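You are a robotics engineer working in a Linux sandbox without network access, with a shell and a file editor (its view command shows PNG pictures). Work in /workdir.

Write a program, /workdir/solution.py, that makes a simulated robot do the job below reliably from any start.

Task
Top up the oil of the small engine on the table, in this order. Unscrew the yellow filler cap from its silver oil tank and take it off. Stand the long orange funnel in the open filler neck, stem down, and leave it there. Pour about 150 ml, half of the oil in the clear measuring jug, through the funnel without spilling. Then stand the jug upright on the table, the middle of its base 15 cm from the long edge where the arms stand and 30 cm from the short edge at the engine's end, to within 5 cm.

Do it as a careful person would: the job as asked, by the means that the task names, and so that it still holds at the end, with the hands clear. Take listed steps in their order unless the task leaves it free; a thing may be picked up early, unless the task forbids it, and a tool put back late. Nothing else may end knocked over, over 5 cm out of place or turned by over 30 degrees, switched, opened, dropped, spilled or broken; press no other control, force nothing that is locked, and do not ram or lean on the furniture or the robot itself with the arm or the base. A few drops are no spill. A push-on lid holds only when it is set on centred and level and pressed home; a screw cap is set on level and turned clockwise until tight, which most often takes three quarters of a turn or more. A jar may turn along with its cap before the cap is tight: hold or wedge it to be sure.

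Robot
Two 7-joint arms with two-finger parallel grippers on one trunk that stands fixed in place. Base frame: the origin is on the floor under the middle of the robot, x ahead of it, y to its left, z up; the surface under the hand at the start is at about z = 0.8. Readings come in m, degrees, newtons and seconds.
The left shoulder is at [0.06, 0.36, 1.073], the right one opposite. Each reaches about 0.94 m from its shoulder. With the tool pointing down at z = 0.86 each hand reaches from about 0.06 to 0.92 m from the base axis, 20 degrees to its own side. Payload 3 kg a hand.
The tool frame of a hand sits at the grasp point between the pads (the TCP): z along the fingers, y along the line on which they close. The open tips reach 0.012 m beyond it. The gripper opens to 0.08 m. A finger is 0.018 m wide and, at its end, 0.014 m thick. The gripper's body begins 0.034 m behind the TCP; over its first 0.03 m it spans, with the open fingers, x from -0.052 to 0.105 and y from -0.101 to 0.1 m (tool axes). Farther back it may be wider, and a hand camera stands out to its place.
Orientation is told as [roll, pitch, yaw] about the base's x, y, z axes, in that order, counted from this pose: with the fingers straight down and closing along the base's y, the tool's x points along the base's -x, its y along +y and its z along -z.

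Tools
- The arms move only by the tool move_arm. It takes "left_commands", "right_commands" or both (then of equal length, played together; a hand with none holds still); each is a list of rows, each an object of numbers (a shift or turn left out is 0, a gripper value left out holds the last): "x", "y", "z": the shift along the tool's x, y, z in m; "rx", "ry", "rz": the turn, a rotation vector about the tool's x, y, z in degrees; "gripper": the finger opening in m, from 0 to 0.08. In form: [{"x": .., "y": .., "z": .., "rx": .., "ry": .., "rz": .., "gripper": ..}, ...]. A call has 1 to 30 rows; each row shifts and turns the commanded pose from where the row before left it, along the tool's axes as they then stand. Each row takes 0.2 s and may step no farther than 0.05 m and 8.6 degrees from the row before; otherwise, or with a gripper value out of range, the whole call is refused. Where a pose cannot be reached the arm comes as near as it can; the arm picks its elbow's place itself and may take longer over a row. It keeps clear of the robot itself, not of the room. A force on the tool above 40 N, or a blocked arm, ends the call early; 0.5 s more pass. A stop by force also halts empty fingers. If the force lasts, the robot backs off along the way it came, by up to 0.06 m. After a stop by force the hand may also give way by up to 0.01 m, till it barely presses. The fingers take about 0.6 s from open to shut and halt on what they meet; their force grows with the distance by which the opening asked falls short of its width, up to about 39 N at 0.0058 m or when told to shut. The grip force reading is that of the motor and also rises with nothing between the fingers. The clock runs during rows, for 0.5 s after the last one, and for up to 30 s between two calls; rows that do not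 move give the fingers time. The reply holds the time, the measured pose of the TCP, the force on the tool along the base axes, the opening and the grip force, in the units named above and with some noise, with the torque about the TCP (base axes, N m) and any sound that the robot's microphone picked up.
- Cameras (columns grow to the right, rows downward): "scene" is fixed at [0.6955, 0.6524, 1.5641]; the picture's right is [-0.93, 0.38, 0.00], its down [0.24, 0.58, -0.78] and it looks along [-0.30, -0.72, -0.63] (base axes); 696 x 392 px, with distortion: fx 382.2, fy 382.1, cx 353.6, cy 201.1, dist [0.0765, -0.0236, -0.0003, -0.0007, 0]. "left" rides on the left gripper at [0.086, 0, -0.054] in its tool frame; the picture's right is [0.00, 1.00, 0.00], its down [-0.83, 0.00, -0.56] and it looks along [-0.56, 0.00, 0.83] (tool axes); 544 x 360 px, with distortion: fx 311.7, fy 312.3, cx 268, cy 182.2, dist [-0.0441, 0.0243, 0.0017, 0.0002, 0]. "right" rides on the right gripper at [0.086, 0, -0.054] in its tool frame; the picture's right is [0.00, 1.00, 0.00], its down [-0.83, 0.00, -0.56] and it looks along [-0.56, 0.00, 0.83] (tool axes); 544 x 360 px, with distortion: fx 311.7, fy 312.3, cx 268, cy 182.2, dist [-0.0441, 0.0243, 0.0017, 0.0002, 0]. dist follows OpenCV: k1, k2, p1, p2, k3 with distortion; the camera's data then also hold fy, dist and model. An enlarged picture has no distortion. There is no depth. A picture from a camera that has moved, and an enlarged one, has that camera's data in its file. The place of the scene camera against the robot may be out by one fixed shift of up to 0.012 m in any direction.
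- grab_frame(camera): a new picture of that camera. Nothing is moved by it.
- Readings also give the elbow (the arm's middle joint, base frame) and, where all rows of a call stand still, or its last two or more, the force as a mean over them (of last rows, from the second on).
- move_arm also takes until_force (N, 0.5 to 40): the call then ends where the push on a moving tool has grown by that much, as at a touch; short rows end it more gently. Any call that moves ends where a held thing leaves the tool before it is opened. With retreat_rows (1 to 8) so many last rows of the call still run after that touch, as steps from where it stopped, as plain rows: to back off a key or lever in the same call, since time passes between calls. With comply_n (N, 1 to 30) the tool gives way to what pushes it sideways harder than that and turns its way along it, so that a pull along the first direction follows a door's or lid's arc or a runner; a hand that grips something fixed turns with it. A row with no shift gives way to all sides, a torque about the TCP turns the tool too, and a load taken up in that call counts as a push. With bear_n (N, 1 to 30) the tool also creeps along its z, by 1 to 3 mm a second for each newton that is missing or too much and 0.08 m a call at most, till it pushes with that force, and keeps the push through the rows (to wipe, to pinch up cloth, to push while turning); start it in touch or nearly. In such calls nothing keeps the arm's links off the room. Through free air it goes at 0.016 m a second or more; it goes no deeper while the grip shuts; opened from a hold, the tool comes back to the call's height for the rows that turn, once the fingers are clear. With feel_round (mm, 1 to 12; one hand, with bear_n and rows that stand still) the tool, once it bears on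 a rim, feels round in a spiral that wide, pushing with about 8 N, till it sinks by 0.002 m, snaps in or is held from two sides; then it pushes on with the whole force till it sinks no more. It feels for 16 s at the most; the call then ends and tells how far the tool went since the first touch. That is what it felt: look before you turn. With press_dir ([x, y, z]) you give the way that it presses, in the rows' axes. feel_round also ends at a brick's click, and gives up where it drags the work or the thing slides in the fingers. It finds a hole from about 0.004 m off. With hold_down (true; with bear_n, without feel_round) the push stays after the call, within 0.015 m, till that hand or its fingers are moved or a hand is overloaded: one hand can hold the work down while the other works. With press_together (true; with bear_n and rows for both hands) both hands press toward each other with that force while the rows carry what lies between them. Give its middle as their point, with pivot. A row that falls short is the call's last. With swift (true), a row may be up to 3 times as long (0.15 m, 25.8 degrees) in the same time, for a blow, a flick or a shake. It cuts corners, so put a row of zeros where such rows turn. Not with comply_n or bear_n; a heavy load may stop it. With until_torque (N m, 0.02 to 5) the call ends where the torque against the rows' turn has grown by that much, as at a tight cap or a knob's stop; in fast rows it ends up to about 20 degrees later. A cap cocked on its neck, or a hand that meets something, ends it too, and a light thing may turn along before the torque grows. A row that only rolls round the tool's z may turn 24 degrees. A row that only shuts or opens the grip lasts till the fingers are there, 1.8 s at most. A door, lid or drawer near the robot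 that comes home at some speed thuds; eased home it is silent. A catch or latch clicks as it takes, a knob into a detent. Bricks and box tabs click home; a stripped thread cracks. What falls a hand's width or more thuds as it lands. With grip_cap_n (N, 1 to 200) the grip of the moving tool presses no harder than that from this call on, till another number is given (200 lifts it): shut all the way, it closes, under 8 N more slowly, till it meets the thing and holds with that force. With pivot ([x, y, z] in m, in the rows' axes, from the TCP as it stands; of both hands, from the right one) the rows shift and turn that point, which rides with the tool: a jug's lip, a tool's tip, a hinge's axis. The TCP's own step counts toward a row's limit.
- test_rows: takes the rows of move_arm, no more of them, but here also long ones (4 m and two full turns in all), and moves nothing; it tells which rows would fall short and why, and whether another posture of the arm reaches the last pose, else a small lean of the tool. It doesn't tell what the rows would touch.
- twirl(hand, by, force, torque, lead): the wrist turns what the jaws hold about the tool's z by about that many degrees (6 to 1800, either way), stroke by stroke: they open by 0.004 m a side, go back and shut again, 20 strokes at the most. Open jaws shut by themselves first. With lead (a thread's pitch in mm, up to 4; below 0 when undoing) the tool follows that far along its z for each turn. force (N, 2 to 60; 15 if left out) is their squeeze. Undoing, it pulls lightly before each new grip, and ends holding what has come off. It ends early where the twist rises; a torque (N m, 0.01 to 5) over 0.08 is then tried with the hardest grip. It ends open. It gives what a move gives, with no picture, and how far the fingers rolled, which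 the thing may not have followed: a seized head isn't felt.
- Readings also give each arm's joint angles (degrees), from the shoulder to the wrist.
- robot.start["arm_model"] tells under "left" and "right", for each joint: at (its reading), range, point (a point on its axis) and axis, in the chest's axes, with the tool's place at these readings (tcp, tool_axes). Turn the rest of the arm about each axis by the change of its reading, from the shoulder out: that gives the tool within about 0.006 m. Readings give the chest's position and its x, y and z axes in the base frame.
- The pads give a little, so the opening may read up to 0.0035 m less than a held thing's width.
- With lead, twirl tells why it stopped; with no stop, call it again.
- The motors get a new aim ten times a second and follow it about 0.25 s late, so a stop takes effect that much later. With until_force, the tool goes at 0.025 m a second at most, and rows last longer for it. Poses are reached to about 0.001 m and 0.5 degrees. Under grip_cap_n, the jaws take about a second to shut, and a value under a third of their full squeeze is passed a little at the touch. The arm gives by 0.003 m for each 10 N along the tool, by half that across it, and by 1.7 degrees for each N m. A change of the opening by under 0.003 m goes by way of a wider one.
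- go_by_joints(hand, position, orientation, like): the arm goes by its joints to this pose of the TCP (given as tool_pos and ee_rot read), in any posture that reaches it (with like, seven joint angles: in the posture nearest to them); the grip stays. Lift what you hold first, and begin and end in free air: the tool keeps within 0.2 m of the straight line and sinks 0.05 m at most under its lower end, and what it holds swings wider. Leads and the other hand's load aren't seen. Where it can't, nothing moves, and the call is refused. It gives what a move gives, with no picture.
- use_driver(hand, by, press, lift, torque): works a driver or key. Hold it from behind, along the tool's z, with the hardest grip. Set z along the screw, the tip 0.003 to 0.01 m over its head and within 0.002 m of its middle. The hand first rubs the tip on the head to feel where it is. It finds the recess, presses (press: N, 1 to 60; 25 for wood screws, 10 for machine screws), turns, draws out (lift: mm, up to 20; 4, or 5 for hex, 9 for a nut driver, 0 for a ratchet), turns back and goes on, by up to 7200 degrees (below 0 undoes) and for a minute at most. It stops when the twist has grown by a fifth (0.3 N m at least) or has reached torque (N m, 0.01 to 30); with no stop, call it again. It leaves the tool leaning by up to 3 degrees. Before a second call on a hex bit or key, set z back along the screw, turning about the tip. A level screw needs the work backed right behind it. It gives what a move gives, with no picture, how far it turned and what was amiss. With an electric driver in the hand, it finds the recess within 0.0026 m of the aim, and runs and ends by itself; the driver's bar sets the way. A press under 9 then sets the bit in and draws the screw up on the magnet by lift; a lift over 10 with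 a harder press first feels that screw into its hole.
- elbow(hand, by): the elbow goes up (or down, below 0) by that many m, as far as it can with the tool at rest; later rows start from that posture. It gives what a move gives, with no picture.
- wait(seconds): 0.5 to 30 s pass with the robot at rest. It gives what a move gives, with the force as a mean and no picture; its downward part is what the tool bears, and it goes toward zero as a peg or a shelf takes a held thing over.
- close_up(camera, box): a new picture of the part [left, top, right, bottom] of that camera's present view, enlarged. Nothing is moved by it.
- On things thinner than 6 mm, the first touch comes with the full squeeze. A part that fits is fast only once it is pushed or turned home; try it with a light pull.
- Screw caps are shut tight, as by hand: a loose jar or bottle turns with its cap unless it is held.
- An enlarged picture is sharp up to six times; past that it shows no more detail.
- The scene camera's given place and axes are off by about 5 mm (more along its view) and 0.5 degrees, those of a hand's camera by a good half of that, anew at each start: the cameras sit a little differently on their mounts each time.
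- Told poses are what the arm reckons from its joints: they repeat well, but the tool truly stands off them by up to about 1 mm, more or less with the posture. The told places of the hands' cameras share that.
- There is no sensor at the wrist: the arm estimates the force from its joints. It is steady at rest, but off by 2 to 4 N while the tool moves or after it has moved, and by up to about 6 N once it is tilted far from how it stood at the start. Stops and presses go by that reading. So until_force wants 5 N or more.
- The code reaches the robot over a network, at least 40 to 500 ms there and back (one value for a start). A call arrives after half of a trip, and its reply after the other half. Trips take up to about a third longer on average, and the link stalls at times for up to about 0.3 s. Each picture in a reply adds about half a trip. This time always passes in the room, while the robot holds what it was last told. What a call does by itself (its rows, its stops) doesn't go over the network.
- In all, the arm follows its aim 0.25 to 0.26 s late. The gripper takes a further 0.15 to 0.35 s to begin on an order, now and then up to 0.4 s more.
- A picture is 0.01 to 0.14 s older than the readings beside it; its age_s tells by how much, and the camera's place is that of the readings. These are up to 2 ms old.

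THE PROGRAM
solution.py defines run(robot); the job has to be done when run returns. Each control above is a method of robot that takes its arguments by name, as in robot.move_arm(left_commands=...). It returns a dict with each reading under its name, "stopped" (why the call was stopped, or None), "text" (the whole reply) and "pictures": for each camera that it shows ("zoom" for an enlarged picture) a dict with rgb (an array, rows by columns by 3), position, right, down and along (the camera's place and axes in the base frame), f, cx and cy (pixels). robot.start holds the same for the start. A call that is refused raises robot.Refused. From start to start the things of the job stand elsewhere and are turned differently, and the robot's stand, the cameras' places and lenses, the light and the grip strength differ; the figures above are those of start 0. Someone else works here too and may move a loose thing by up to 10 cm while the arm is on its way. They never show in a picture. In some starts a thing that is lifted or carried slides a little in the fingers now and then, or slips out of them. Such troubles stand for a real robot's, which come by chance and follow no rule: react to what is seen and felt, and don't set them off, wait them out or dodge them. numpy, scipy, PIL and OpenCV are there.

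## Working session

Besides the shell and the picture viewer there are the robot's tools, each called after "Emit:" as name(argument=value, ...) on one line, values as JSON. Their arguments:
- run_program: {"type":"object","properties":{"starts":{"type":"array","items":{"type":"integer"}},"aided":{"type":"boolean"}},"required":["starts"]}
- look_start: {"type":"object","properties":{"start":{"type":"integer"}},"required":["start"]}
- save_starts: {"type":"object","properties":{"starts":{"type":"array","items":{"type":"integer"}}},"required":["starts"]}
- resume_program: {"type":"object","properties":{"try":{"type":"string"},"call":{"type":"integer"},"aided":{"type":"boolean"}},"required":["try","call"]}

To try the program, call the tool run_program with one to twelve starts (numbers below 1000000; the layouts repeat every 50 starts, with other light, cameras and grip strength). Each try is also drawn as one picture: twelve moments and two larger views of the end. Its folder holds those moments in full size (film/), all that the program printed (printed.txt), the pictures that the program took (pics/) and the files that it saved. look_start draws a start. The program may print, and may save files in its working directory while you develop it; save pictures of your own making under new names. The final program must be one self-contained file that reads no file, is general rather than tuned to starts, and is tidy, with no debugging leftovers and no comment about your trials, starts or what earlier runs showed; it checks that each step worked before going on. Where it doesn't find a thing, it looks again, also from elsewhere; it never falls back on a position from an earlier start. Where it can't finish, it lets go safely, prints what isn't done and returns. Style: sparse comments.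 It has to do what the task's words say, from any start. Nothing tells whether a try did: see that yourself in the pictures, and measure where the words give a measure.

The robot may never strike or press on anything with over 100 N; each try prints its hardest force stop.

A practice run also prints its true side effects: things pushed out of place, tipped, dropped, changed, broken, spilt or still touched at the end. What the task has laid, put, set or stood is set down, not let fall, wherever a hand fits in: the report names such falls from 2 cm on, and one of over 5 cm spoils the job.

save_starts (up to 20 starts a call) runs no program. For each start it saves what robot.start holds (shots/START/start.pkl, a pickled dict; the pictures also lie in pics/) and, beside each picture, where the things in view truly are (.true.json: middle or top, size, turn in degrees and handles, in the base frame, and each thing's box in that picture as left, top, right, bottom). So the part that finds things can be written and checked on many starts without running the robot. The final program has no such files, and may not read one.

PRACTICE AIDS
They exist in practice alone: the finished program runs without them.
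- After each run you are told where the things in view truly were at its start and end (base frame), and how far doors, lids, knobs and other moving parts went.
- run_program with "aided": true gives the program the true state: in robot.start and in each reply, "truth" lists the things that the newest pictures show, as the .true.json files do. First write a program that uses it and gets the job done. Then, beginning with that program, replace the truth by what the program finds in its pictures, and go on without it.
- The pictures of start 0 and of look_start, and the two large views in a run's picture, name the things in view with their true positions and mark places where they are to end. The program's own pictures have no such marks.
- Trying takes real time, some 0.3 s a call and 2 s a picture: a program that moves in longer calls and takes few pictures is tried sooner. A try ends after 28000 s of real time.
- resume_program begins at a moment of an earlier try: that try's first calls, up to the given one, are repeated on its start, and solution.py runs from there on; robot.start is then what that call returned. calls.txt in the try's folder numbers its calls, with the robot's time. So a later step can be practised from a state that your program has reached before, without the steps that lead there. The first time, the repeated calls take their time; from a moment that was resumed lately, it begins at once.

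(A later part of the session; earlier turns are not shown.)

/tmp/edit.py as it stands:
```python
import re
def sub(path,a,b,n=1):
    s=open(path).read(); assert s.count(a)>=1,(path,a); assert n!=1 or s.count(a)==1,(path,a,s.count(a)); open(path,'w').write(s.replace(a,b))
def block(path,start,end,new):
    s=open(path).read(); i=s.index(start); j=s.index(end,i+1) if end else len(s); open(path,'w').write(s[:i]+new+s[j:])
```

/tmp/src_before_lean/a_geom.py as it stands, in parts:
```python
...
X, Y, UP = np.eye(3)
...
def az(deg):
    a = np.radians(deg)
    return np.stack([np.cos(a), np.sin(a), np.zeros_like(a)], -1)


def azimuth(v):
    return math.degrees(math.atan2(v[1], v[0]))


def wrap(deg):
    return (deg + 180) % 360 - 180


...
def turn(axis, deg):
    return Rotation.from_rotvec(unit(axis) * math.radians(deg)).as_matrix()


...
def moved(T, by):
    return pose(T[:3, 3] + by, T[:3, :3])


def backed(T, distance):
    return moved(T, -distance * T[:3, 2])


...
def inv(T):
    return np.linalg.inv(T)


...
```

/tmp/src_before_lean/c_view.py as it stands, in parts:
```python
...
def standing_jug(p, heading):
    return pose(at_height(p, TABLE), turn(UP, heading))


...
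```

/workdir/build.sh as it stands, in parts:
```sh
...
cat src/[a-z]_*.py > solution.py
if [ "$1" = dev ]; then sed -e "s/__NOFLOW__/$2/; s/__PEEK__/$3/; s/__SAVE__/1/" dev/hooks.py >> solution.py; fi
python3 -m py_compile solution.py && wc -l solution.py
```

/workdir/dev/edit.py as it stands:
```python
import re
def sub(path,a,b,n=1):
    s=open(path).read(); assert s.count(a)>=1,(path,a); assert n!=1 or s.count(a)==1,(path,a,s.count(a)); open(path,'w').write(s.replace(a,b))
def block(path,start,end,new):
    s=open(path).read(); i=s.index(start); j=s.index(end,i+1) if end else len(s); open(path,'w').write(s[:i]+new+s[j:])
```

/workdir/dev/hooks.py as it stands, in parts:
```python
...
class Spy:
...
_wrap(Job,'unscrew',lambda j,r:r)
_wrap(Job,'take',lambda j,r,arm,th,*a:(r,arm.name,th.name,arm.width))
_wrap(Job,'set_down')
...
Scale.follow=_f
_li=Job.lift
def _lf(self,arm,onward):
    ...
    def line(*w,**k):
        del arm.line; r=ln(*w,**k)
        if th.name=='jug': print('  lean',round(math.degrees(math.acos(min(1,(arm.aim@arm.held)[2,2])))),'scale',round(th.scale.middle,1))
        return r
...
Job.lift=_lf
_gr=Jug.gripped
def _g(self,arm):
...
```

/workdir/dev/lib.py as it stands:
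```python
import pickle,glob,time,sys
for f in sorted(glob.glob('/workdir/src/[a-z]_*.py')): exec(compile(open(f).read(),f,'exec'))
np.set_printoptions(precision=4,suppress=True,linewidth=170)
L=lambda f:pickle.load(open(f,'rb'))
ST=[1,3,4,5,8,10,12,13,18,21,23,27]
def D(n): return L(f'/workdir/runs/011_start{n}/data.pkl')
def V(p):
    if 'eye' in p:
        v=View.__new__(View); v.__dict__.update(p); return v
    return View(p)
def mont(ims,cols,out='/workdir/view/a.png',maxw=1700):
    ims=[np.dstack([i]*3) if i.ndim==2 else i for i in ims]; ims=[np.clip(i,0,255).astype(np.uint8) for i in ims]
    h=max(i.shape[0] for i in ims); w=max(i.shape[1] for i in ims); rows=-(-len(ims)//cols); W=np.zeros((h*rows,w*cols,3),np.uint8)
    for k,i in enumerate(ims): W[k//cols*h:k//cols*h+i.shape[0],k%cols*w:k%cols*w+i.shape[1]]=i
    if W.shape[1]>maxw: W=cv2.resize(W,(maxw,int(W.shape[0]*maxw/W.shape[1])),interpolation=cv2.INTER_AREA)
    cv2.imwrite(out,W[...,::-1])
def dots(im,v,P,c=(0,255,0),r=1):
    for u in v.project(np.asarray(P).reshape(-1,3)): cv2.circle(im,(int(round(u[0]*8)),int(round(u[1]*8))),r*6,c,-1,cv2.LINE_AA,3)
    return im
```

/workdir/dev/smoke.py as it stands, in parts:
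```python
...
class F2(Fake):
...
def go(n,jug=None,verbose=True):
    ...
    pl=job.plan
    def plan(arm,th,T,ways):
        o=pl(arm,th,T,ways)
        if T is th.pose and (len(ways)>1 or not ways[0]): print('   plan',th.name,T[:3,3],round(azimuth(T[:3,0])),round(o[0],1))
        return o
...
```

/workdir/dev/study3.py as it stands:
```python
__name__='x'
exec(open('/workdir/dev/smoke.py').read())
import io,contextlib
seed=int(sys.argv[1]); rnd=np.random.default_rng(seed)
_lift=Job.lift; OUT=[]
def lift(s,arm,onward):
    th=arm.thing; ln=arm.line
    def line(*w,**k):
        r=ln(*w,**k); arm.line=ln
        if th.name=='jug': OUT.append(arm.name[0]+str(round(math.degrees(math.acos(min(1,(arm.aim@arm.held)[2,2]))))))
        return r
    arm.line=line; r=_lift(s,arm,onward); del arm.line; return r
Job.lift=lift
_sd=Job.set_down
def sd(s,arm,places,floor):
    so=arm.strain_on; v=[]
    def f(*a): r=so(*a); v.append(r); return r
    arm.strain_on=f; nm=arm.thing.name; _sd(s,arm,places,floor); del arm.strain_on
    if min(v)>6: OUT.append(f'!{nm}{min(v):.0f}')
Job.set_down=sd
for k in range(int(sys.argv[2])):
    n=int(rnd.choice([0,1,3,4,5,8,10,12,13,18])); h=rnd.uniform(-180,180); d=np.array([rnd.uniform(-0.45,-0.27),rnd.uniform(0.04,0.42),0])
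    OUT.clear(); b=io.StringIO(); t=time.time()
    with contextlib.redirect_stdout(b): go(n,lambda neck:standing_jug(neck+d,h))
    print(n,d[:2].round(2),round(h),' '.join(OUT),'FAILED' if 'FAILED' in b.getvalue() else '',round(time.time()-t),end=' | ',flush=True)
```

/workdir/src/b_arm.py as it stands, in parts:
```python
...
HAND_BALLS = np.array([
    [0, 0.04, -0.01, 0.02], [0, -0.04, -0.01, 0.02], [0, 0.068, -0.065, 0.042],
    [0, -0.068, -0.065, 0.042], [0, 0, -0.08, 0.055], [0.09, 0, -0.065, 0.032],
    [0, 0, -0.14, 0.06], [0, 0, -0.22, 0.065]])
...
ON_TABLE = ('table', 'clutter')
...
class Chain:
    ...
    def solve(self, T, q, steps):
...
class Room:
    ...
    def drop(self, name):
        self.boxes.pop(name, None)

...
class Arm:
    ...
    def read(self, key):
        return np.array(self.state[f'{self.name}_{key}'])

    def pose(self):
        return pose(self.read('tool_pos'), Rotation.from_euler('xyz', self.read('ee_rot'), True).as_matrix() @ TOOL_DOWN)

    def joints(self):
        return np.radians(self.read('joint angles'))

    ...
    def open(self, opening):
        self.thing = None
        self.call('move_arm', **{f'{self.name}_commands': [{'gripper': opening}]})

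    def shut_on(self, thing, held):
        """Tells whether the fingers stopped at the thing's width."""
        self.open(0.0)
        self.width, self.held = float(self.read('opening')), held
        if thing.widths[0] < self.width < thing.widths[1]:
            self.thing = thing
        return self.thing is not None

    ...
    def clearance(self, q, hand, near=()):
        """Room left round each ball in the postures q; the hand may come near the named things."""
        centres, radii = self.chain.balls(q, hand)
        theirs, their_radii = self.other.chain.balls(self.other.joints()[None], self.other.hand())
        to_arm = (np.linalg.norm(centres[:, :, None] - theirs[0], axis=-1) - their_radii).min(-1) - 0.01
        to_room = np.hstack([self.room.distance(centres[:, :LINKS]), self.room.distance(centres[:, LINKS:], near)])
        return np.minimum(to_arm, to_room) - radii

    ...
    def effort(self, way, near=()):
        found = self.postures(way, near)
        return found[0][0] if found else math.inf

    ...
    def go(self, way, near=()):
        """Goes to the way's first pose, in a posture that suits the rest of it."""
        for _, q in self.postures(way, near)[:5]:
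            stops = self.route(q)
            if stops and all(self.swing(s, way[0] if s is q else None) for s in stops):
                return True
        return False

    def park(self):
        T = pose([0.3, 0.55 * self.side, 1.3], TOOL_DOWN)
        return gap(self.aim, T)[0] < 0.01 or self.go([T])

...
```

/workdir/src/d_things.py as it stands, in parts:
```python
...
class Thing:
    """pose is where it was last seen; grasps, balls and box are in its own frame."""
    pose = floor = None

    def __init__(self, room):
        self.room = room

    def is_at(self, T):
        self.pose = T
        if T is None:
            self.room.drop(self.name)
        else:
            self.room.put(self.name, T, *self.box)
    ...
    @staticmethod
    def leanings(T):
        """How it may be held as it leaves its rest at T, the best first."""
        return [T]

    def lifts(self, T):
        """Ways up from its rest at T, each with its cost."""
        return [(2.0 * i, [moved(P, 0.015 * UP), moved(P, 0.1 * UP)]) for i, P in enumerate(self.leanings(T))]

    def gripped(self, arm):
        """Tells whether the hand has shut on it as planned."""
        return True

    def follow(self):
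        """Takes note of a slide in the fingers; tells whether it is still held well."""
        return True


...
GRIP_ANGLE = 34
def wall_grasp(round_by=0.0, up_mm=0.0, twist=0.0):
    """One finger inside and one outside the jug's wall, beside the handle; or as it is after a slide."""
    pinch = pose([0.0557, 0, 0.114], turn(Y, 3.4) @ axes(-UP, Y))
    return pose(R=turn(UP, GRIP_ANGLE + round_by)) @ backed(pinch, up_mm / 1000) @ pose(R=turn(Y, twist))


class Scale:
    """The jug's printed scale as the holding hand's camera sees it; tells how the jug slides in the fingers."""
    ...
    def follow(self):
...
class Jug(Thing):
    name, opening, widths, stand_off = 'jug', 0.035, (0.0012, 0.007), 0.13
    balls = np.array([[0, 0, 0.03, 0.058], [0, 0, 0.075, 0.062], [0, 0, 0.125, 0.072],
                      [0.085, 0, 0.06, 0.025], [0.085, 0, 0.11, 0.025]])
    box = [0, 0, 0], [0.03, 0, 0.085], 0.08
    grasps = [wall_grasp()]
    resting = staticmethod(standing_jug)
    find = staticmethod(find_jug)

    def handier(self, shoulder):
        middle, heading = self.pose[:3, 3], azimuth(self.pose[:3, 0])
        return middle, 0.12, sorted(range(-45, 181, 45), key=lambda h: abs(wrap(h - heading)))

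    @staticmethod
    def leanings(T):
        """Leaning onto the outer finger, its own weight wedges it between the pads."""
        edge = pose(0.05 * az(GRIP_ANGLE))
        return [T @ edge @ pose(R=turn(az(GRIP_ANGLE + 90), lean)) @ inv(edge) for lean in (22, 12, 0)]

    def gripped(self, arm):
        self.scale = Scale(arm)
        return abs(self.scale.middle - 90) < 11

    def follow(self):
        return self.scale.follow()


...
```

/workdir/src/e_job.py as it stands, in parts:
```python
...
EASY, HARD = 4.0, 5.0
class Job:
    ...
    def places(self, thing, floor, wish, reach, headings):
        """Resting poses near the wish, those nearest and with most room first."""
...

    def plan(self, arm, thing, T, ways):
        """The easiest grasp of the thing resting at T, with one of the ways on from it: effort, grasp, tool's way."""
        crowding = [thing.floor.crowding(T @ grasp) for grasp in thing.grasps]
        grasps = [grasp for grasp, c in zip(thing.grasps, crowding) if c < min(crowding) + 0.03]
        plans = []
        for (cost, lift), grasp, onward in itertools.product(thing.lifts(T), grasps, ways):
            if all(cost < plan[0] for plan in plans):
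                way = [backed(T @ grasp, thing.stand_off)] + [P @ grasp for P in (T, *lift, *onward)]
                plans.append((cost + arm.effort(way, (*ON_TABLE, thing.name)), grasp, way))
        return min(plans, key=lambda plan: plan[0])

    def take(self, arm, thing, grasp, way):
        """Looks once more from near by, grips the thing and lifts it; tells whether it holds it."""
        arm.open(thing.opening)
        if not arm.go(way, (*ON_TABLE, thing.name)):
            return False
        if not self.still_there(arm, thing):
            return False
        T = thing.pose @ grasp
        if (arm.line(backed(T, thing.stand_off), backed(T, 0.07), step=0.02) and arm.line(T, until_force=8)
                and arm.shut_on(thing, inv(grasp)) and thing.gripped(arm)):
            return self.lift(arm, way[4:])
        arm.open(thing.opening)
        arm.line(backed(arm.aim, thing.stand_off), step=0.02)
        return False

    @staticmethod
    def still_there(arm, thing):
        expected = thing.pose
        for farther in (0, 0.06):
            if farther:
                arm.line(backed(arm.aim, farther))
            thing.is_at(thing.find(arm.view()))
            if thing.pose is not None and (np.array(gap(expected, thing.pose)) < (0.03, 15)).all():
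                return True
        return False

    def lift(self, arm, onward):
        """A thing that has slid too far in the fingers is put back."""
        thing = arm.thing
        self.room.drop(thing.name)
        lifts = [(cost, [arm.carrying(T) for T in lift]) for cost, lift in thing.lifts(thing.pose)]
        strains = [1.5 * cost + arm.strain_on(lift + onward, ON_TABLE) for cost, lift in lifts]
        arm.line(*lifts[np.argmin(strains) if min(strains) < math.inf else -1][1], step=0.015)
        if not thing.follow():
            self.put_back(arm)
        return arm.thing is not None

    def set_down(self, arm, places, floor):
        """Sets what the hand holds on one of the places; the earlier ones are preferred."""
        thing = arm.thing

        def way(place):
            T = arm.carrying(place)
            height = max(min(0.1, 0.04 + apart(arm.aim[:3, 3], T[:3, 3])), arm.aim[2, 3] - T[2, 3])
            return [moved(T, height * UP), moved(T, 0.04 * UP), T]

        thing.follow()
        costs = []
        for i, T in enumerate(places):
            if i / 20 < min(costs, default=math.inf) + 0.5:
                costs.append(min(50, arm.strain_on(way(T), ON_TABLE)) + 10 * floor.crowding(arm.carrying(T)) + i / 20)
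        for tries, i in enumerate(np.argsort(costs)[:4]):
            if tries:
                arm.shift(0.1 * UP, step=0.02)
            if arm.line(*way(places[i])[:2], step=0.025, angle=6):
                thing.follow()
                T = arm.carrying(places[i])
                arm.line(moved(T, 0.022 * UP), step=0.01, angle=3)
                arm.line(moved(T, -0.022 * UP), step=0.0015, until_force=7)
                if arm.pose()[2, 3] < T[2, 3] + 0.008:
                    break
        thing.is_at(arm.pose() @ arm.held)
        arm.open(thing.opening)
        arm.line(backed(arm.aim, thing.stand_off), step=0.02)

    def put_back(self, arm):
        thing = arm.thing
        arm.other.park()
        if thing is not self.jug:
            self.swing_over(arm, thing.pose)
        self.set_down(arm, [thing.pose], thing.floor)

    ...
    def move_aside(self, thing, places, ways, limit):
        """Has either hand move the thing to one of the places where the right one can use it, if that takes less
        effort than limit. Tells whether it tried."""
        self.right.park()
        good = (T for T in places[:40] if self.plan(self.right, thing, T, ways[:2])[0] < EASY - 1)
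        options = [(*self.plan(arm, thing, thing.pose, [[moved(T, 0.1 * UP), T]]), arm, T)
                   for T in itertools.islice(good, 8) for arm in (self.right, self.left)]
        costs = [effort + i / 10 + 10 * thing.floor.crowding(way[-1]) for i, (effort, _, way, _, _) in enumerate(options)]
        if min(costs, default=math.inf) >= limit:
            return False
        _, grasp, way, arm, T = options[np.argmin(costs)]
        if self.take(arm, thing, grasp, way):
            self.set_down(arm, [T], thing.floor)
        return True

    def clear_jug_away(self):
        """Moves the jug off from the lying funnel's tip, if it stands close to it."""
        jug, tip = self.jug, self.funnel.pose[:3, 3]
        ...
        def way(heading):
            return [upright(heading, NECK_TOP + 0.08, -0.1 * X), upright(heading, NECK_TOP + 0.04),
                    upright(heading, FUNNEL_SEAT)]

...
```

```bash
cd /workdir && python3 - <<'E'
exec(open('/workdir/dev/edit.py').read())
f='src/e_job.py'
s=open(f).read()
a=s.index("    def take(self, arm, thing, grasp, way):"); b=s.index("    @staticmethod\n    def still_there")
s=s[:a]+'''    def take(self, arm, thing, grasp, way):
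        """Looks once more from near by, grips the thing and lifts it; tells whether it holds it."""
        arm.open(thing.opening)
        if not (arm.go(way, (*ON_TABLE, thing.name)) and self.still_there(arm, thing)):
            return False
        above, T, *lift = (thing.pose @ grasp @ inv(way[1]) @ P for P in way[:4])
        if not (arm.line(above, backed(T, 0.07), step=0.02) and arm.line(T, until_force=8)
                and arm.shut_on(thing, inv(grasp)) and thing.gripped(arm)):
            arm.open(thing.opening)
            arm.line(backed(arm.aim, thing.stand_off), step=0.02)
            return False
        self.room.drop(thing.name)
        if not arm.line(*lift, step=0.015):
            arm.line(moved(T, 0.1 * UP), step=0.015)
        if not thing.follow():
            self.put_back(arm)
        return arm.thing is not None

'''+s[b:]
a=s.index("    def lift(self, arm, onward):"); b=s.index("    def set_down(")
s=s[:a]+s[b:]
open(f,'w').write(s)
s=open('dev/hooks.py').read()
a=s.index("_li=Job.lift"); b=s.index("_gr=Jug.gripped")
s=s[:a]+s[b:]
s=s.replace("(r,arm.name,th.name,arm.width))","(r,arm.name,th.name,arm.width,th.name=='jug' and round(math.degrees(math.acos(min(1,(a[1][3]@inv(a[0]))[2,2]))))))")
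open('dev/hooks.py','w').write(s)
s=open('dev/study3.py').read()
a=s.index("_lift=Job.lift"); b=s.index("_sd=Job.set_down")
s=s[:a]+'''_tk=Job.take; OUT=[]
def take(s,arm,th,grasp,way):
    r=_tk(s,arm,th,grasp,way)
    OUT.append(arm.name[0]+(str(round(math.degrees(math.acos(min(1,(way[3]@inv(grasp))[2,2]))))) if th.name=='jug' else 'F')+('' if r else '?')); return r
Job.take=take
'''+s[b:]
s=s.replace("h=rnd.uniform(-180,180); d=np.array([rnd.uniform(-0.45,-0.27),rnd.uniform(0.04,0.42),0])","h=rnd.uniform(-180,180); y=rnd.uniform(0.05,0.42); d=np.array([rnd.uniform(-0.45,-0.34) if y>0.2 else rnd.uniform(-0.39,-0.27),y,0])")
s=s.replace("    print(n,d[:2].round(2),round(h),' '.join(OUT),'FAILED' if 'FAILED' in b.getvalue() else '',round(time.time()-t),end=' | ',flush=True)","""    o=' '.join(OUT)+(' FAILED' if 'FAILED' in b.getvalue() else '')
    print((n,d[:2].round(2).tolist(),round(h),o) if any(w in o for w in('FAIL','?','!','r0','l0')) else o.replace('rF ',''),end=' | ',flush=True)""")
open('dev/study3.py','w').write(s)
E
(python3 dev/study3.py 3 45 > /tmp/s1.txt 2>&1 &) ; timeout 560 python3 dev/study3.py 4 45 > /tmp/s2.txt 2>&1; sleep 5; cat /tmp/s1.txt; echo; cat /tmp/s2.txt
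```

```text
(13, [-0.39, 0.35], -95, 'rF r22 !juginf r22') | l22 r22 | lF r22 | r22 | l22 r22 | lF r22 | l12 r22 | r22 | r22 | r12 | l22 r22 | l22 r22 | r22 | r12 r22 | r22 | r22 r22 | l22 r22 | l22 r22 | r22 | r22 r22 | r22 | l22 r22 | lF r22 r22 | l22 r22 | r22 | r22 | r22 | r22 | r22 | r22 | r22 r22 | l22 r22 | l22 r22 | r12 | lF r22 | lF r12 | l12 r22 | l22 r22 | lF l22 r22 | l22 r22 | r22 | l22 r22 | 
(12, [-0.44, 0.41], 4, 'lF rF FAILED') | r22 | r22 | r22 | l22 r22 | l22 r22 | r22 | r22 | l22 r22 | r12 | r22 | l22 r22 | r22 | l22 r22 | r22 | r22 | r22 r22 | l22 r22 | l22 r12 | (4, [-0.35, 0.37], -39, 'rF l22 !juginf r22') | lF r22 | lF l22 r22 | r22 | lF r22 | r22 | l22 r22 | r22 | r22 | r22 | r22 | l22 r22 | l22 r22 | r22 | l22 r22 | l22 r22 | r22 r22 | r22 | r22 | r22 | r22 | (18, [-0.33, 0.14], 167, 'rF l22 r22 !juginf') | 
```

```bash
cd /workdir && python3 - <<'E'
exec(open('/workdir/dev/edit.py').read())
sub('src/d_things.py','''        return middle, 0.12, sorted(range(-45, 181, 45), key=lambda h: abs(wrap(h - heading)))''',
'''        wish = middle - max(0, middle[1] - shoulder[1] - 0.5) * Y
        return wish, 0.12, sorted(range(-45, 181, 45), key=lambda h: abs(wrap(h - heading)))''')
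s=open('dev/study3.py').read()
s=s.replace("    OUT.clear();","    if len(sys.argv)>3: n=int(rnd.choice([12,12,0,3])); d=np.array([rnd.uniform(-0.46,-0.35),rnd.uniform(0.28,0.5),0])\n    OUT.clear();")
open('dev/study3.py','w').write(s)
E
(timeout 540 python3 dev/study3.py 5 30 far > /tmp/s1.txt 2>&1 &) ; timeout 540 python3 dev/study3.py 6 30 far > /tmp/s2.txt 2>&1; sleep 25; cat /tmp/s1.txt; echo; cat /tmp/s2.txt
```

```text
lF r12 | lF r22 | lF r22 | r22 | r22 | r22 | lF l22 r22 | lF r22 r22 | (12, [-0.42, 0.49], 156, 'lF rF r0') | lF r12 | (0, [-0.45, 0.43], -13, 'rF FAILED') | (0, [-0.42, 0.46], -44, 'rF r22? l22 r22') | (12, [-0.35, 0.44], 77, 'lF rF l0? l12 r22') | lF r22 r22 | lF r22 | r22 | lF r22 r22 | lF l22 r22 | lF l22 r22 | lF r12 | lF l22 r22 | r22 | lF r22 r22 | lF l22 r22 | (13, [-0.43, 0.42], 138, 'rF r0') | 
l22 r22 | (0, [-0.45, 0.47], -61, 'rF r22 !juginf r22') | lF r12 | lF l22 r22 | lF r12 | l22 r22 | lF r22 r22 | (12, [-0.45, 0.33], 132, 'lF rF r0') | lF l22 r22 | lF r12 r22 | lF l22 r22 | lF l22 r22 | lF l22 r22 | lF r22 | r12 | lF r22 | (12, [-0.36, 0.37], 84, 'lF rF r0') | lF r22 r22 | lF r22 | lF l22 r22 | l22 r22 | lF r22 | lF l22 r22 | 
```

```bash
cd /workdir && cat > /tmp/g.py <<'E'
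__name__='x'
exec(open('/workdir/dev/smoke.py').read())
_ma=Job.move_aside
def ma(s,th,places,ways,limit):
    if th.name=='jug':
        s.right.park(); G=Jug.grasps[0]; J=th.pose
        for arm in (s.right,s.left):
            out=[]
            for c,l in th.lifts(J):
                way=[backed(J@G,0.13),J@G]+[P@G for P in l]
                out.append(round(float(arm.effort(way,(*ON_TABLE,'jug'))),1))
            q,good=arm.chain.solve(way[0],arm.joints()+arm.random.normal(size=(200,7)),40); q=q[good]
            cl=arm.clearance(q,HAND_BALLS,(*ON_TABLE,'jug')); b=cl.min(1).argmax() if len(q) else None
            print(arm.name,out,good.sum(),b is not None and (np.degrees(q[b]).round(),cl[b].round(2)),'other',np.degrees(arm.other.joints()).round())
        print([round(float(s.plan(s.right,th,T,ways[:2])[0]),1) for T in places[:12]]); raise SystemExit
    return _ma(s,th,places,ways,limit)
Job.move_aside=ma
go(0,lambda neck:standing_jug(neck+[-0.45,0.43,0],-13))
E
python3 /tmp/g.py
```

```text
   set right cap [ 0.56 -0.01  0.8 ] -45
   plan funnel [0.479  0.18   0.8055] -152 0.3
   plan jug [0.25 0.26 0.8 ] -13 inf
right [inf, inf, 7.3] 97 (array([-158.,  -86.,  -71.,   77.,  -86.,  110., -190.]), array([0.19, 0.16, 0.21, 0.14, 0.2 , 0.2 , 0.2 , 0.19, 0.17, 0.26, 0.2 , 0.23, 0.14, 0.18, 0.17, 0.16, 0.1 ])) other [-16. -43. -13. 122.  -9. 100. -27.]
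left [inf, inf, inf] 153 (array([ 47., -60., -29., 165., -23.,  75., -31.]), array([0.24, 0.34, 0.41, 0.43, 0.38, 0.31, 0.28, 0.24, 0.24, 0.4 , 0.33, 0.41, 0.28, 0.33, 0.4 , 0.33, 0.33])) other [ 31. -59. -32. 120. -29. 112.   1.]
[5.8, inf, 1.2, 3.2, 10.8, 6.0, 11.0, inf, 1.2, 4.7, inf, 6.4]
```

```bash
cd /workdir && python3 - <<'E'
exec(open('/workdir/dev/edit.py').read())
f='src/d_things.py'
sub(f,'''    pose = floor = None
''','''    pose = floor = None
    spare_grasps = []  # good only for moving it about
''')
sub(f,'''    def leanings(T):
        """How it may be held as it leaves its rest at T, the best first."""
        return [T]

    def lifts(self, T):
        """Ways up from its rest at T, each with its cost."""
        return [(2.0 * i, [moved(P, 0.015 * UP), moved(P, 0.1 * UP)]) for i, P in enumerate(self.leanings(T))]
''','''    def leanings(grasp):
        """How it may be tilted as it leaves the table, each with its cost."""
        return [(0, pose())]
''')
sub(f,'''    def leanings(T):
        """Leaning onto the outer finger, its own weight wedges it between the pads."""
        edge = pose(0.05 * az(GRIP_ANGLE))
        return [T @ edge @ pose(R=turn(az(GRIP_ANGLE + 90), lean)) @ inv(edge) for lean in (22, 12, 0)]

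    def gripped(self, arm):
        self.scale = Scale(arm)
        return abs(self.scale.middle - 90) < 11

    def follow(self):
        return self.scale.follow()
''','''    def leanings(grasp):
        """Leaning onto the outer finger, its own weight wedges it between the pads."""
        side = azimuth(grasp[:3, 3])
        edge = pose(0.05 * az(side))
        return [(cost, edge @ pose(R=turn(az(side + 90), lean)) @ inv(edge)) for cost, lean in ((0, 22), (2, 12), (4, 0))]

    def gripped(self, arm):
        self.scale = Scale(arm) if np.allclose(arm.held @ self.grasps[0], pose()) else None
        return self.scale is None or abs(self.scale.middle - 90) < 11

    def follow(self):
        return self.scale is None or self.scale.follow()
''')
sub(f,'''    grasps = [wall_grasp()]
''','''    grasps = [wall_grasp()]
    spare_grasps = [wall_grasp(side - GRIP_ANGLE) for side in (120, -45, -120)]
''')
f='src/e_job.py'
s=open(f).read()
a=s.index("    def plan(self, arm, thing, T, ways):"); b=s.index("    def take(self")
s=s[:a]+'''    @staticmethod
    def plan(arm, thing, T, ways, grasps=None):
        """The easiest grasp of the thing resting at T, with one of the ways on from it: effort, grasp, tool's way."""
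        grasps = grasps or thing.grasps
        crowding = [thing.floor.crowding(T @ grasp) for grasp in grasps]
        plans = []
        for grasp in (grasp for grasp, c in zip(grasps, crowding) if c < min(crowding) + 0.03):
            for (cost, lean), onward in itertools.product(thing.leanings(grasp), ways):
                if all(cost < plan[0] for plan in plans):
                    lift = [moved(T @ lean, height * UP) for height in (0.015, 0.1)]
                    way = [backed(T @ grasp, thing.stand_off)] + [P @ grasp for P in (T, *lift, *onward)]
                    plans.append((cost + arm.effort(way, (*ON_TABLE, thing.name)), grasp, way))
        return min(plans, key=lambda plan: plan[0])

'''+s[b:]
a=s.index("        good = (T for T in places[:40]"); b=s.index("        if self.take(arm, thing, grasp, way):\n            self.set_down(arm, [T]")
s=s[:a]+'''        good = (T for T in places[:40] if self.plan(self.right, thing, T, ways[:2])[0] < EASY - 1)
        good, best = list(itertools.islice(good, 8)), None
        for extra, grasps in ((0, thing.grasps), (2.5, thing.spare_grasps)):
            for i, (T, arm) in enumerate(itertools.product(good, (self.right, self.left))):
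                if grasps and extra + i / 10 < limit:
                    effort, grasp, way = self.plan(arm, thing, thing.pose, [[moved(T, 0.1 * UP), T]], grasps)
                    effort += extra + i / 10 + 10 * thing.floor.crowding(way[-1])
                    if effort < limit:
                        limit, best = effort, (arm, grasp, way, T)
        if best is None:
            return False
        arm, grasp, way, T = best
'''+s[b:]
open(f,'w').write(s)
s=open('dev/smoke.py').read()
s=s.replace("def plan(arm,th,T,ways):\n        o=pl(arm,th,T,ways)","def plan(arm,th,T,ways,*a):\n        o=pl(arm,th,T,ways,*a)")
open('dev/smoke.py','w').write(s)
s=open('dev/study3.py').read()
s=s.replace("+('' if r else '?')","+('s' if any(grasp is x for x in th.spare_grasps) else '')+('' if r else '?')")
open('dev/study3.py','w').write(s)
s=open('dev/hooks.py').read()
s=s.replace("(r,arm.name,th.name,arm.width,","(r,arm.name,th.name,arm.width,th.name=='jug' and round(azimuth(a[0][:3,3])),")
open('dev/hooks.py','w').write(s)
E
(timeout 540 python3 dev/study3.py 5 25 far > /tmp/s1.txt 2>&1 &) ; timeout 540 python3 dev/study3.py 7 40 > /tmp/s2.txt 2>&1; sleep 15; cat /tmp/s1.txt; echo; cat /tmp/s2.txt
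```

```text
lF r12 | lF r22 | lF r22 | r22 | r22 | r22 | lF l22 r22 | lF r22 r22 | lF r22s r22 | lF r12 | r22s r22 | r22s r22 | lF r22s r22 | lF r22 r22 | lF r22 | r22 | lF r22 r22 | lF r22s r22 | lF l22 r22 | lF r22s r22 | lF l22 r22 | r22 | lF r22 r22 | lF l22 r22 | lF r22s r22 | 
r22 | l22 r22 | r22 | l22 r22 | r22 | r12 | r22 | r22 | r22 | l22 r22 | r22s r22 | (3, [-0.28, 0.15], -124, 'lF rF r22 r22 !juginf') | r22 | r22 | l22 r22 | l22 r22 | l22 r22 | r22 | r22 | r22 | r22 r22 | r22 | r22 | l22s r22 | r22 | (13, [-0.39, 0.14], -32, 'rF r22 !juginf') | r22 | r22 | r22 | l22 r22 | r22 | r22 | r22s r22 | l22s r22 | r22 | r22 | r22 | l22s r22 | r22s r22 | lF r22 | 
```

```bash
cd /workdir; ls; ls src dev runs | head -100; cat build.sh; wc -l src/*.py
```

```text
__pycache__
build.sh
dev
pics
runs
shots
solution.py
src
start0
view
dev:
base.py
e1.py
e2.py
e3.py
e4.py
e5.py
e6.py
e7.py
e8.py
edit.py
f1.py
fake.py
hooks.py
jugs.pkl
kin.py
level.py
lib.py
log.py
m1.py
mk8.sh
model.py
mont.py
off.py
r206.py
resume.py
s1.py
score.py
smoke.py
study1.py
study2.py
study3.py
summ.py
t1.py
x1.py
x2.py
x3.py
x4.py
x5.py
x6.py
x7.py
x8.py

runs:
003_start0
004_start3
005_start3
006_start6
007_start0
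008_start0
009_start0
010_start0
011_start1
011_start10
011_start12
011_start13
011_start18
011_start21
011_start23
011_start27
011_start3
011_start4
011_start5
011_start8
012_start1
012_start12
012_start3
013_start4
013_start5
013_start51
013_start53
013_start62
013_start8
014_start100
014_start101
014_start102
014_start106
014_start107
014_start109
014_start110
014_start111
015_start100
016_start100
017_start100
017_start110
017_start111
018_start100
019_start106
020_start100
020_start111
021_start100
021_start110
021_start111
022_start100
022_start110
022_start111
023_start109
023_start111
023_start150
023_start160
#!/bin/bash
# usage: build.sh final | dev NOFLOW PEEK
cd /workdir
cat src/[a-z]_*.py > solution.py
if [ "$1" = dev ]; then sed -e "s/__NOFLOW__/$2/; s/__PEEK__/$3/; s/__SAVE__/1/" dev/hooks.py >> solution.py; fi
python3 -m py_compile solution.py && wc -l solution.py
  106 src/a_geom.py
  296 src/b_arm.py
  345 src/c_view.py
  176 src/d_things.py
  601 src/e_job.py
 1524 total
```

```bash
cd /workdir; cat src/a_geom.py src/b_arm.py
```

```text
"""Top up a small engine's oil: cap off, funnel in, pour 150 ml, stand the jug on its place."""
import itertools
import math
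import warnings

import cv2
import numpy as np
from scipy.ndimage import map_coordinates
from scipy.spatial.transform import Rotation

X, Y, UP = np.eye(3)
TABLE = 0.8
TOOL_DOWN = np.diag([-1.0, 1.0, -1.0])


class Failed(Exception):
    """A step that cannot be finished."""


class Dropped(Exception):
    """What a hand held has left it."""


# ---------------------------------------------------------------- geometry

def unit(v):
    v = np.asarray(v, float)
    return v / np.linalg.norm(v, axis=-1, keepdims=True)


def az(deg):
    a = np.radians(deg)
    return np.stack([np.cos(a), np.sin(a), np.zeros_like(a)], -1)


def azimuth(v):
    return math.degrees(math.atan2(v[1], v[0]))


def wrap(deg):
    return (deg + 180) % 360 - 180


def at_height(p, z):
    return np.array([p[0], p[1], z])


def apart(a, b):
    return math.hypot(a[0] - b[0], a[1] - b[1])


def pose(p=(0, 0, 0), R=np.eye(3)):
    T = np.eye(4)
    T[:3, :3], T[:3, 3] = R, p
    return T


def turn(axis, deg):
    return Rotation.from_rotvec(unit(axis) * math.radians(deg)).as_matrix()


def turn_onto(a, b):
    return Rotation.align_vectors([b], [a])[0].as_matrix()


def axes(z, x):
    z = unit(z)
    x = unit(x - z * (x @ z))
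    return np.column_stack([x, np.cross(z, x), z])


def moved(T, by):
    return pose(T[:3, 3] + by, T[:3, :3])


def backed(T, distance):
    return moved(T, -distance * T[:3, 2])


def apply(T, points):
    return np.asarray(points) @ T[:3, :3].T + T[:3, 3]


def inv(T):
    return np.linalg.inv(T)


def gap(A, B):
    """Distance (m) and angle (degrees) between two poses."""
    angle = Rotation.from_matrix(A[:3, :3].T @ B[:3, :3]).magnitude()
    return np.linalg.norm(A[:3, 3] - B[:3, 3]), math.degrees(angle)


def between(way, step, angle):
    """The poses along a way, its first left out, no farther apart than step and angle."""
    out = []
    for A, B in zip(way, way[1:]):
        distance, degrees = gap(A, B)
        n = max(1, math.ceil(max(distance / step, degrees / angle) - 1e-6))
        spin = Rotation.from_matrix(A[:3, :3].T @ B[:3, :3]).as_rotvec()
        for f in np.arange(1, n + 1) / n:
            out.append(pose(A[:3, 3] + f * (B[:3, 3] - A[:3, 3]),
                            A[:3, :3] @ Rotation.from_rotvec(f * spin).as_matrix()))
    return out


# ---------------------------------------------------------------- arms

# Balls (x, y, z, radius) round the hand, in the tool frame.
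HAND_BALLS = np.array([
    [0, 0.04, -0.01, 0.02], [0, -0.04, -0.01, 0.02], [0, 0.068, -0.065, 0.042],
    [0, -0.068, -0.065, 0.042], [0, 0, -0.08, 0.055], [0.09, 0, -0.065, 0.032],
    [0, 0, -0.14, 0.06], [0, 0, -0.22, 0.065]])
LINK_RADII = np.array([0.072, 0.072, 0.066, 0.066, 0.072, 0.066, 0.05, 0.06, 0.06])
LINKS = len(LINK_RADII)
ON_TABLE = ('table', 'clutter')
AT_ENGINE = ('engine', 'tank', 'neck')


class Chain:
    """Kinematics of one arm, for many postures (radians) at once."""

    def __init__(self, model, chest):
        self.at = np.radians(model['at'])
        self.low, self.high = np.radians(model['range']).T + np.radians([[3], [-3]])
        self.low[3] = math.radians(31)  # keeps the elbow short of full stretch
        self.points = apply(chest, model['point'])
        self.axes = unit(model['axis']) @ chest[:3, :3].T
        self.tool = chest @ pose(model['tcp'], Rotation.from_matrix(np.array(model['tool_axes']).T).as_matrix())
        self.cross = np.array([np.cross(np.eye(3), a) for a in self.axes])

    def forward(self, q):
        d = (q - self.at)[..., None, None]
        spins = np.eye(3) + np.sin(d) * self.cross + (1 - np.cos(d)) * (self.cross @ self.cross)
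        R, t = np.tile(np.eye(3), (len(q), 1, 1)), np.zeros((len(q), 3))
        points, directions = np.empty((2, len(q), 7, 3))
        for i in range(7):
            points[:, i], directions[:, i] = R @ self.points[i] + t, R @ self.axes[i]
            R = R @ spins[:, i]
            t = points[:, i] - R @ self.points[i]
        return R @ self.tool[:3, 3] + t, R @ self.tool[:3, :3], points, directions

    def solve(self, T, q, steps):
        middle, half = (self.low + self.high) / 2, (self.high - self.low) / 2
        for i in range(steps + 1):
            q = np.clip(q, self.low, self.high)
            p, R, points, directions = self.forward(q)
            spin = Rotation.from_matrix(T[:3, :3] @ R.transpose(0, 2, 1)).as_rotvec()
            error = np.hstack([T[:3, 3] - p, 0.3 * spin])
            size = np.linalg.norm(error, axis=1)
            if i == steps:
                return q, size < 1.5e-3
            Jt = np.concatenate([np.cross(directions, p[:, None] - points), 0.3 * directions], 2)
            J = Jt.transpose(0, 2, 1)
            back = Jt @ np.linalg.inv(J @ Jt + (2e-5 + 0.02 * size ** 2)[:, None, None] * np.eye(6))
            pull = -0.08 * (i < 0.6 * steps - 1) * ((q - middle) / half)[..., None] ** 7
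            dq = (back @ (error[..., None] - J @ pull) + pull)[..., 0]
            q = q + dq / np.maximum(1, 2 * np.abs(dq).max(1, keepdims=True))

    def balls(self, q, hand):
        p, R, points, directions = self.forward(q)
        shoulder, elbow, wrist = points[:, 1], points[:, 3], points[:, 5]
        hinge, bulge = directions[:, 3], -np.sign(self.points[1, 1]) * directions[:, 5]  # the arms are mirror images
        links = [shoulder + f * (elbow - shoulder) + out * hinge for f, out in ((0.33, 0), (0.66, 0), (1, 0.04), (1, -0.04))]
        links += [elbow + f * (wrist - elbow) + out * bulge
                  for f, out in ((0.25, 0), (0.5, 0.03), (0.75, 0.07), (1, 0), (1, 0.078))]
        centres = np.concatenate([np.stack(links, 1), hand[:, :3] @ R.transpose(0, 2, 1) + p[:, None]], 1)
        return centres, np.r_[LINK_RADII, hand[:, 3]]


class Room:
    """What the arms keep clear of: named rounded boxes."""

    def __init__(self):
        self.boxes = {}
        self.put('table', pose(), [-2, -2, 0], [2, 2, TABLE])
        self.put('post', pose(), [-0.06, 0, 0], [0, 0, 2], 0.035)
        self.put('clutter', pose(), [0.3, -2, 0], [2, 2, TABLE + 0.08])

    def put(self, name, frame, low, high, radius=0.0):
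        low, high = np.array(low, float), np.array(high, float)
        self.boxes[name] = inv(frame @ pose((low + high) / 2)), (high - low) / 2, radius

    def drop(self, name):
        self.boxes.pop(name, None)

    def distance(self, points, without=()):
        out = np.full(points.shape[:-1], 1.0)
        for name, (to_box, half, radius) in self.boxes.items():
            if name not in without:
                d = np.abs(apply(to_box, points)) - half
                out = np.minimum(out, np.linalg.norm(np.maximum(d, 0), axis=-1) + np.minimum(d.max(-1), 0) - radius)
        return out


class Arm:
    def __init__(self, robot, state, room, name):
        self.robot, self.state, self.room, self.name = robot, state, room, name
        self.side = 1 if name == 'left' else -1
        self.chain = Chain(state['arm_model'][name], pose(state['chest position'], np.array(state['chest axes']).T))
        self.shoulder = self.chain.points[1]
        self.aim = self.pose()
        self.mount = inv(self.aim) @ View(state['pictures'][name]).pose
        self.lens = View(state['pictures'][name])
        self.other = None
        self.thing, self.held, self.width = None, None, 0.0
        self.random = np.random.default_rng(0)

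    def read(self, key):
        return np.array(self.state[f'{self.name}_{key}'])

    def pose(self):
        return pose(self.read('tool_pos'), Rotation.from_euler('xyz', self.read('ee_rot'), True).as_matrix() @ TOOL_DOWN)

    def joints(self):
        return np.radians(self.read('joint angles'))

    def call(self, control, **arguments):
        reply = getattr(self.robot, control)(**arguments)
        self.state.update(reply)
        if self.thing and self.read('opening') < 0.4 * self.width:
            self.aim = self.pose()
            raise Dropped
        return not reply['stopped']

    def hand(self):
        """Balls round the hand and what it holds."""
        if not self.thing:
            return HAND_BALLS
        return np.vstack([HAND_BALLS, np.c_[apply(self.held, self.thing.balls[:, :3]), self.thing.balls[:, 3]]])

    def carrying(self, T):
        """The tool's pose that puts what it holds at T."""
        return T @ inv(self.held)

    # Straight moves. Rows are steps from the commanded pose, which self.aim follows.

    def rows(self, poses):
        out = []
        for A, B in zip([self.aim] + poses, poses):
            step = inv(A) @ B
            values = np.r_[step[:3, 3], Rotation.from_matrix(step[:3, :3]).as_rotvec(degrees=True)]
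            out.append(dict(zip(('x', 'y', 'z', 'rx', 'ry', 'rz'), map(float, values))))
        return out

    def line(self, *way, step=0.035, angle=7.0, **options):
        """Goes through the poses; tells whether it got to the last."""
        poses = between([self.aim, *way], step, angle)
        size = math.ceil(len(poses) / math.ceil(len(poses) / 30))
        for i in range(0, len(poses), size):
            part = poses[i:i + size]
            done = self.call('move_arm', **{f'{self.name}_commands': self.rows(part)}, **options)
            now = self.pose()
            distance, degrees = gap(now, part[-1])
            if not done or distance > 0.008 or degrees > 4:
                fine = between([self.aim, *part], 0.0005, 0.5)
                nearest = min(fine, key=lambda T: np.abs(T - now)[:3].dot([0.1, 0.1, 0.1, 1]).sum())
                self.aim = nearest if not done and gap(now, nearest)[0] < 0.005 else now
                return False
            self.aim = part[-1]
        return True

    def shift(self, by, **options):
        return self.line(moved(self.aim, np.asarray(by)), **options)

    def open(self, opening):
        self.thing = None
        self.call('move_arm', **{f'{self.name}_commands': [{'gripper': opening}]})

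    def shut_on(self, thing, held):
        """Tells whether the fingers stopped at the thing's width."""
        self.open(0.0)
        self.width, self.held = float(self.read('opening')), held
        if thing.widths[0] < self.width < thing.widths[1]:
            self.thing = thing
        return self.thing is not None

    # Free moves, by the joints.

    def clearance(self, q, hand, near=()):
        """Room left round each ball in the postures q; the hand may come near the named things."""
        centres, radii = self.chain.balls(q, hand)
        theirs, their_radii = self.other.chain.balls(self.other.joints()[None], self.other.hand())
        to_arm = (np.linalg.norm(centres[:, :, None] - theirs[0], axis=-1) - their_radii).min(-1) - 0.01
        to_room = np.hstack([self.room.distance(centres[:, :LINKS]), self.room.distance(centres[:, LINKS:], near)])
        return np.minimum(to_arm, to_room) - radii

    def strain(self, q, way, near):
        """How hard it is to go on straight along the way from each of the postures q."""
        chain = self.chain
        elbow = chain.forward(q)[2][:, 3]
        room, margin = self.clearance(q, HAND_BALLS, near).min(1), np.minimum(q - chain.low, chain.high - q)
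        through = np.ones(len(q), bool)
        for T in between(way, 0.04, 10):
            after, good = chain.solve(T, q, 4)
            through &= good & (np.abs(after - q).max(1) < 0.6)
            if not through.any():
                break
            q = after
            room = np.minimum(room, self.clearance(q, HAND_BALLS, near).min(1))
            margin = np.minimum(margin, np.minimum(q - chain.low, chain.high - q))
        cost = (12 * np.maximum(0, 0.3 - margin).sum(1) + 60 * np.maximum(0, 0.05 - room)
                + 15 * np.maximum(0, self.shoulder[2] + 0.17 - elbow[:, 2]))
        return np.where(through & (room > 0.008), cost, math.inf)

    def strain_on(self, way, near):
        return self.strain(self.joints()[None], [self.aim, *way], near)[0]

    def postures(self, way, near=()):
        """Postures at the way's first pose that get through the rest of it: (cost, joints), best first."""
        chain, now = self.chain, self.joints()
        if max(np.linalg.norm(apply(T, [0, 0, -0.207]) - self.shoulder) for T in way) > 0.81:
            return []
        seeds = now + self.random.normal(size=(48, 7)) * np.linspace(0, 1.2, 48)[:, None]
        seeds[1::2, 6] = self.random.uniform(chain.low[6], chain.high[6], 24)
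        q, good = chain.solve(way[0], seeds, 30)
        if not good.any():
            return []
        q = q[good]
        cost = self.strain(q, way, near) + 0.15 * np.abs(q - now).sum(1)
        return [(cost[i], q[i]) for i in np.argsort(cost) if cost[i] < math.inf]

    def effort(self, way, near=()):
        found = self.postures(way, near)
        return found[0][0] if found else math.inf

    def passable(self, a, b):
        room = self.clearance(np.linspace(a, b, 3 + int(np.abs(b - a).max() / 0.06)), self.hand())
        return (room > np.minimum(0.035, np.minimum(room[0], room[-1])) - 0.004).all()

    def route(self, goal):
        now = self.joints()
        if self.passable(now, goal):
            return [goal]
        stops = (now + goal) / 2 + self.random.normal(size=(200, 7)) * self.random.uniform(0.1, 0.7, (200, 1))
        stops = np.clip(stops, self.chain.low, self.chain.high)
        stops = stops[self.clearance(stops, self.hand()).min(1) > 0.045]
        length = np.linalg.norm(stops - now, axis=1) + np.linalg.norm(stops - goal, axis=1)
        for stop in stops[np.argsort(length)[:60]]:
            if self.passable(now, stop) and self.passable(stop, goal):
                return [stop, goal]
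        return None

    def swing(self, goal, T=None):
        """One joint move, halved until the tool stays near its straight line."""
        now = self.joints()
        p, R, _, _ = self.chain.forward(np.linspace(now, goal, 13))
        stray = np.linalg.norm(p - np.linspace(p[0], p[-1], 13), axis=1).max()
        if stray > 0.16 or p[:, 2].min() < min(p[0, 2], p[-1, 2]) - 0.035:
            return self.swing((now + goal) / 2) and self.swing(goal, T)
        T = pose(p[-1], R[-1]) if T is None else T
        with warnings.catch_warnings():
            warnings.simplefilter('ignore')
            angles = Rotation.from_matrix(T[:3, :3] @ TOOL_DOWN).as_euler('xyz', degrees=True)
        try:
            done = self.call('go_by_joints', hand=self.name, position=T[:3, 3].tolist(),
                             orientation=angles.tolist(), like=np.degrees(goal).tolist())
        except self.robot.Refused:
            return False
        done = done and gap(self.pose(), T)[0] < 0.008
        self.aim = T if done else self.pose()
        return done

    def go(self, way, near=()):
        """Goes to the way's first pose, in a posture that suits the rest of it."""
        for _, q in self.postures(way, near)[:5]:
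            stops = self.route(q)
            if stops and all(self.swing(s, way[0] if s is q else None) for s in stops):
                return True
        return False

    def park(self):
        T = pose([0.3, 0.55 * self.side, 1.3], TOOL_DOWN)
        return gap(self.aim, T)[0] < 0.01 or self.go([T])

    # The hand's camera.

    def eye_pose(self, eye, target, down):
        along = unit(target - eye)
        return pose(eye, axes(along, np.cross(down, along))) @ inv(self.mount)

    def look_from(self, eyes, target, downs):
        """Points the camera at the target from the place that comes easiest; earlier ones are preferred."""
        poses = [self.eye_pose(eye, target, down) for eye in eyes for down in downs]
        efforts = [self.effort([T]) + i / len(poses) for i, T in enumerate(poses)]
        return any(self.go([poses[i]]) for i in np.argsort(efforts)[:3] if efforts[i] < math.inf)

    def view(self):
        return View(self.robot.grab_frame(camera=self.name)['pictures'][self.name])

    def zoom(self, target, span):
        """An enlarged picture, about span metres high at the target."""
        local = apply(inv(self.pose() @ self.mount), target)
        u, v = self.lens.project(apply(self.lens.pose, local))
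        h, w = self.lens.rgb.shape[:2]
        high = float(np.clip(span * self.lens.f[1] / local[2], h / 6, h - 2)) / 2
        wide = high * w / h
        u, v = np.clip(u, wide, w - wide), np.clip(v, high, h - high)
        box = [int(u - wide), int(v - high), int(u + wide), int(v + high)]
        return View(self.robot.close_up(camera=self.name, box=box)['pictures']['zoom'])
```

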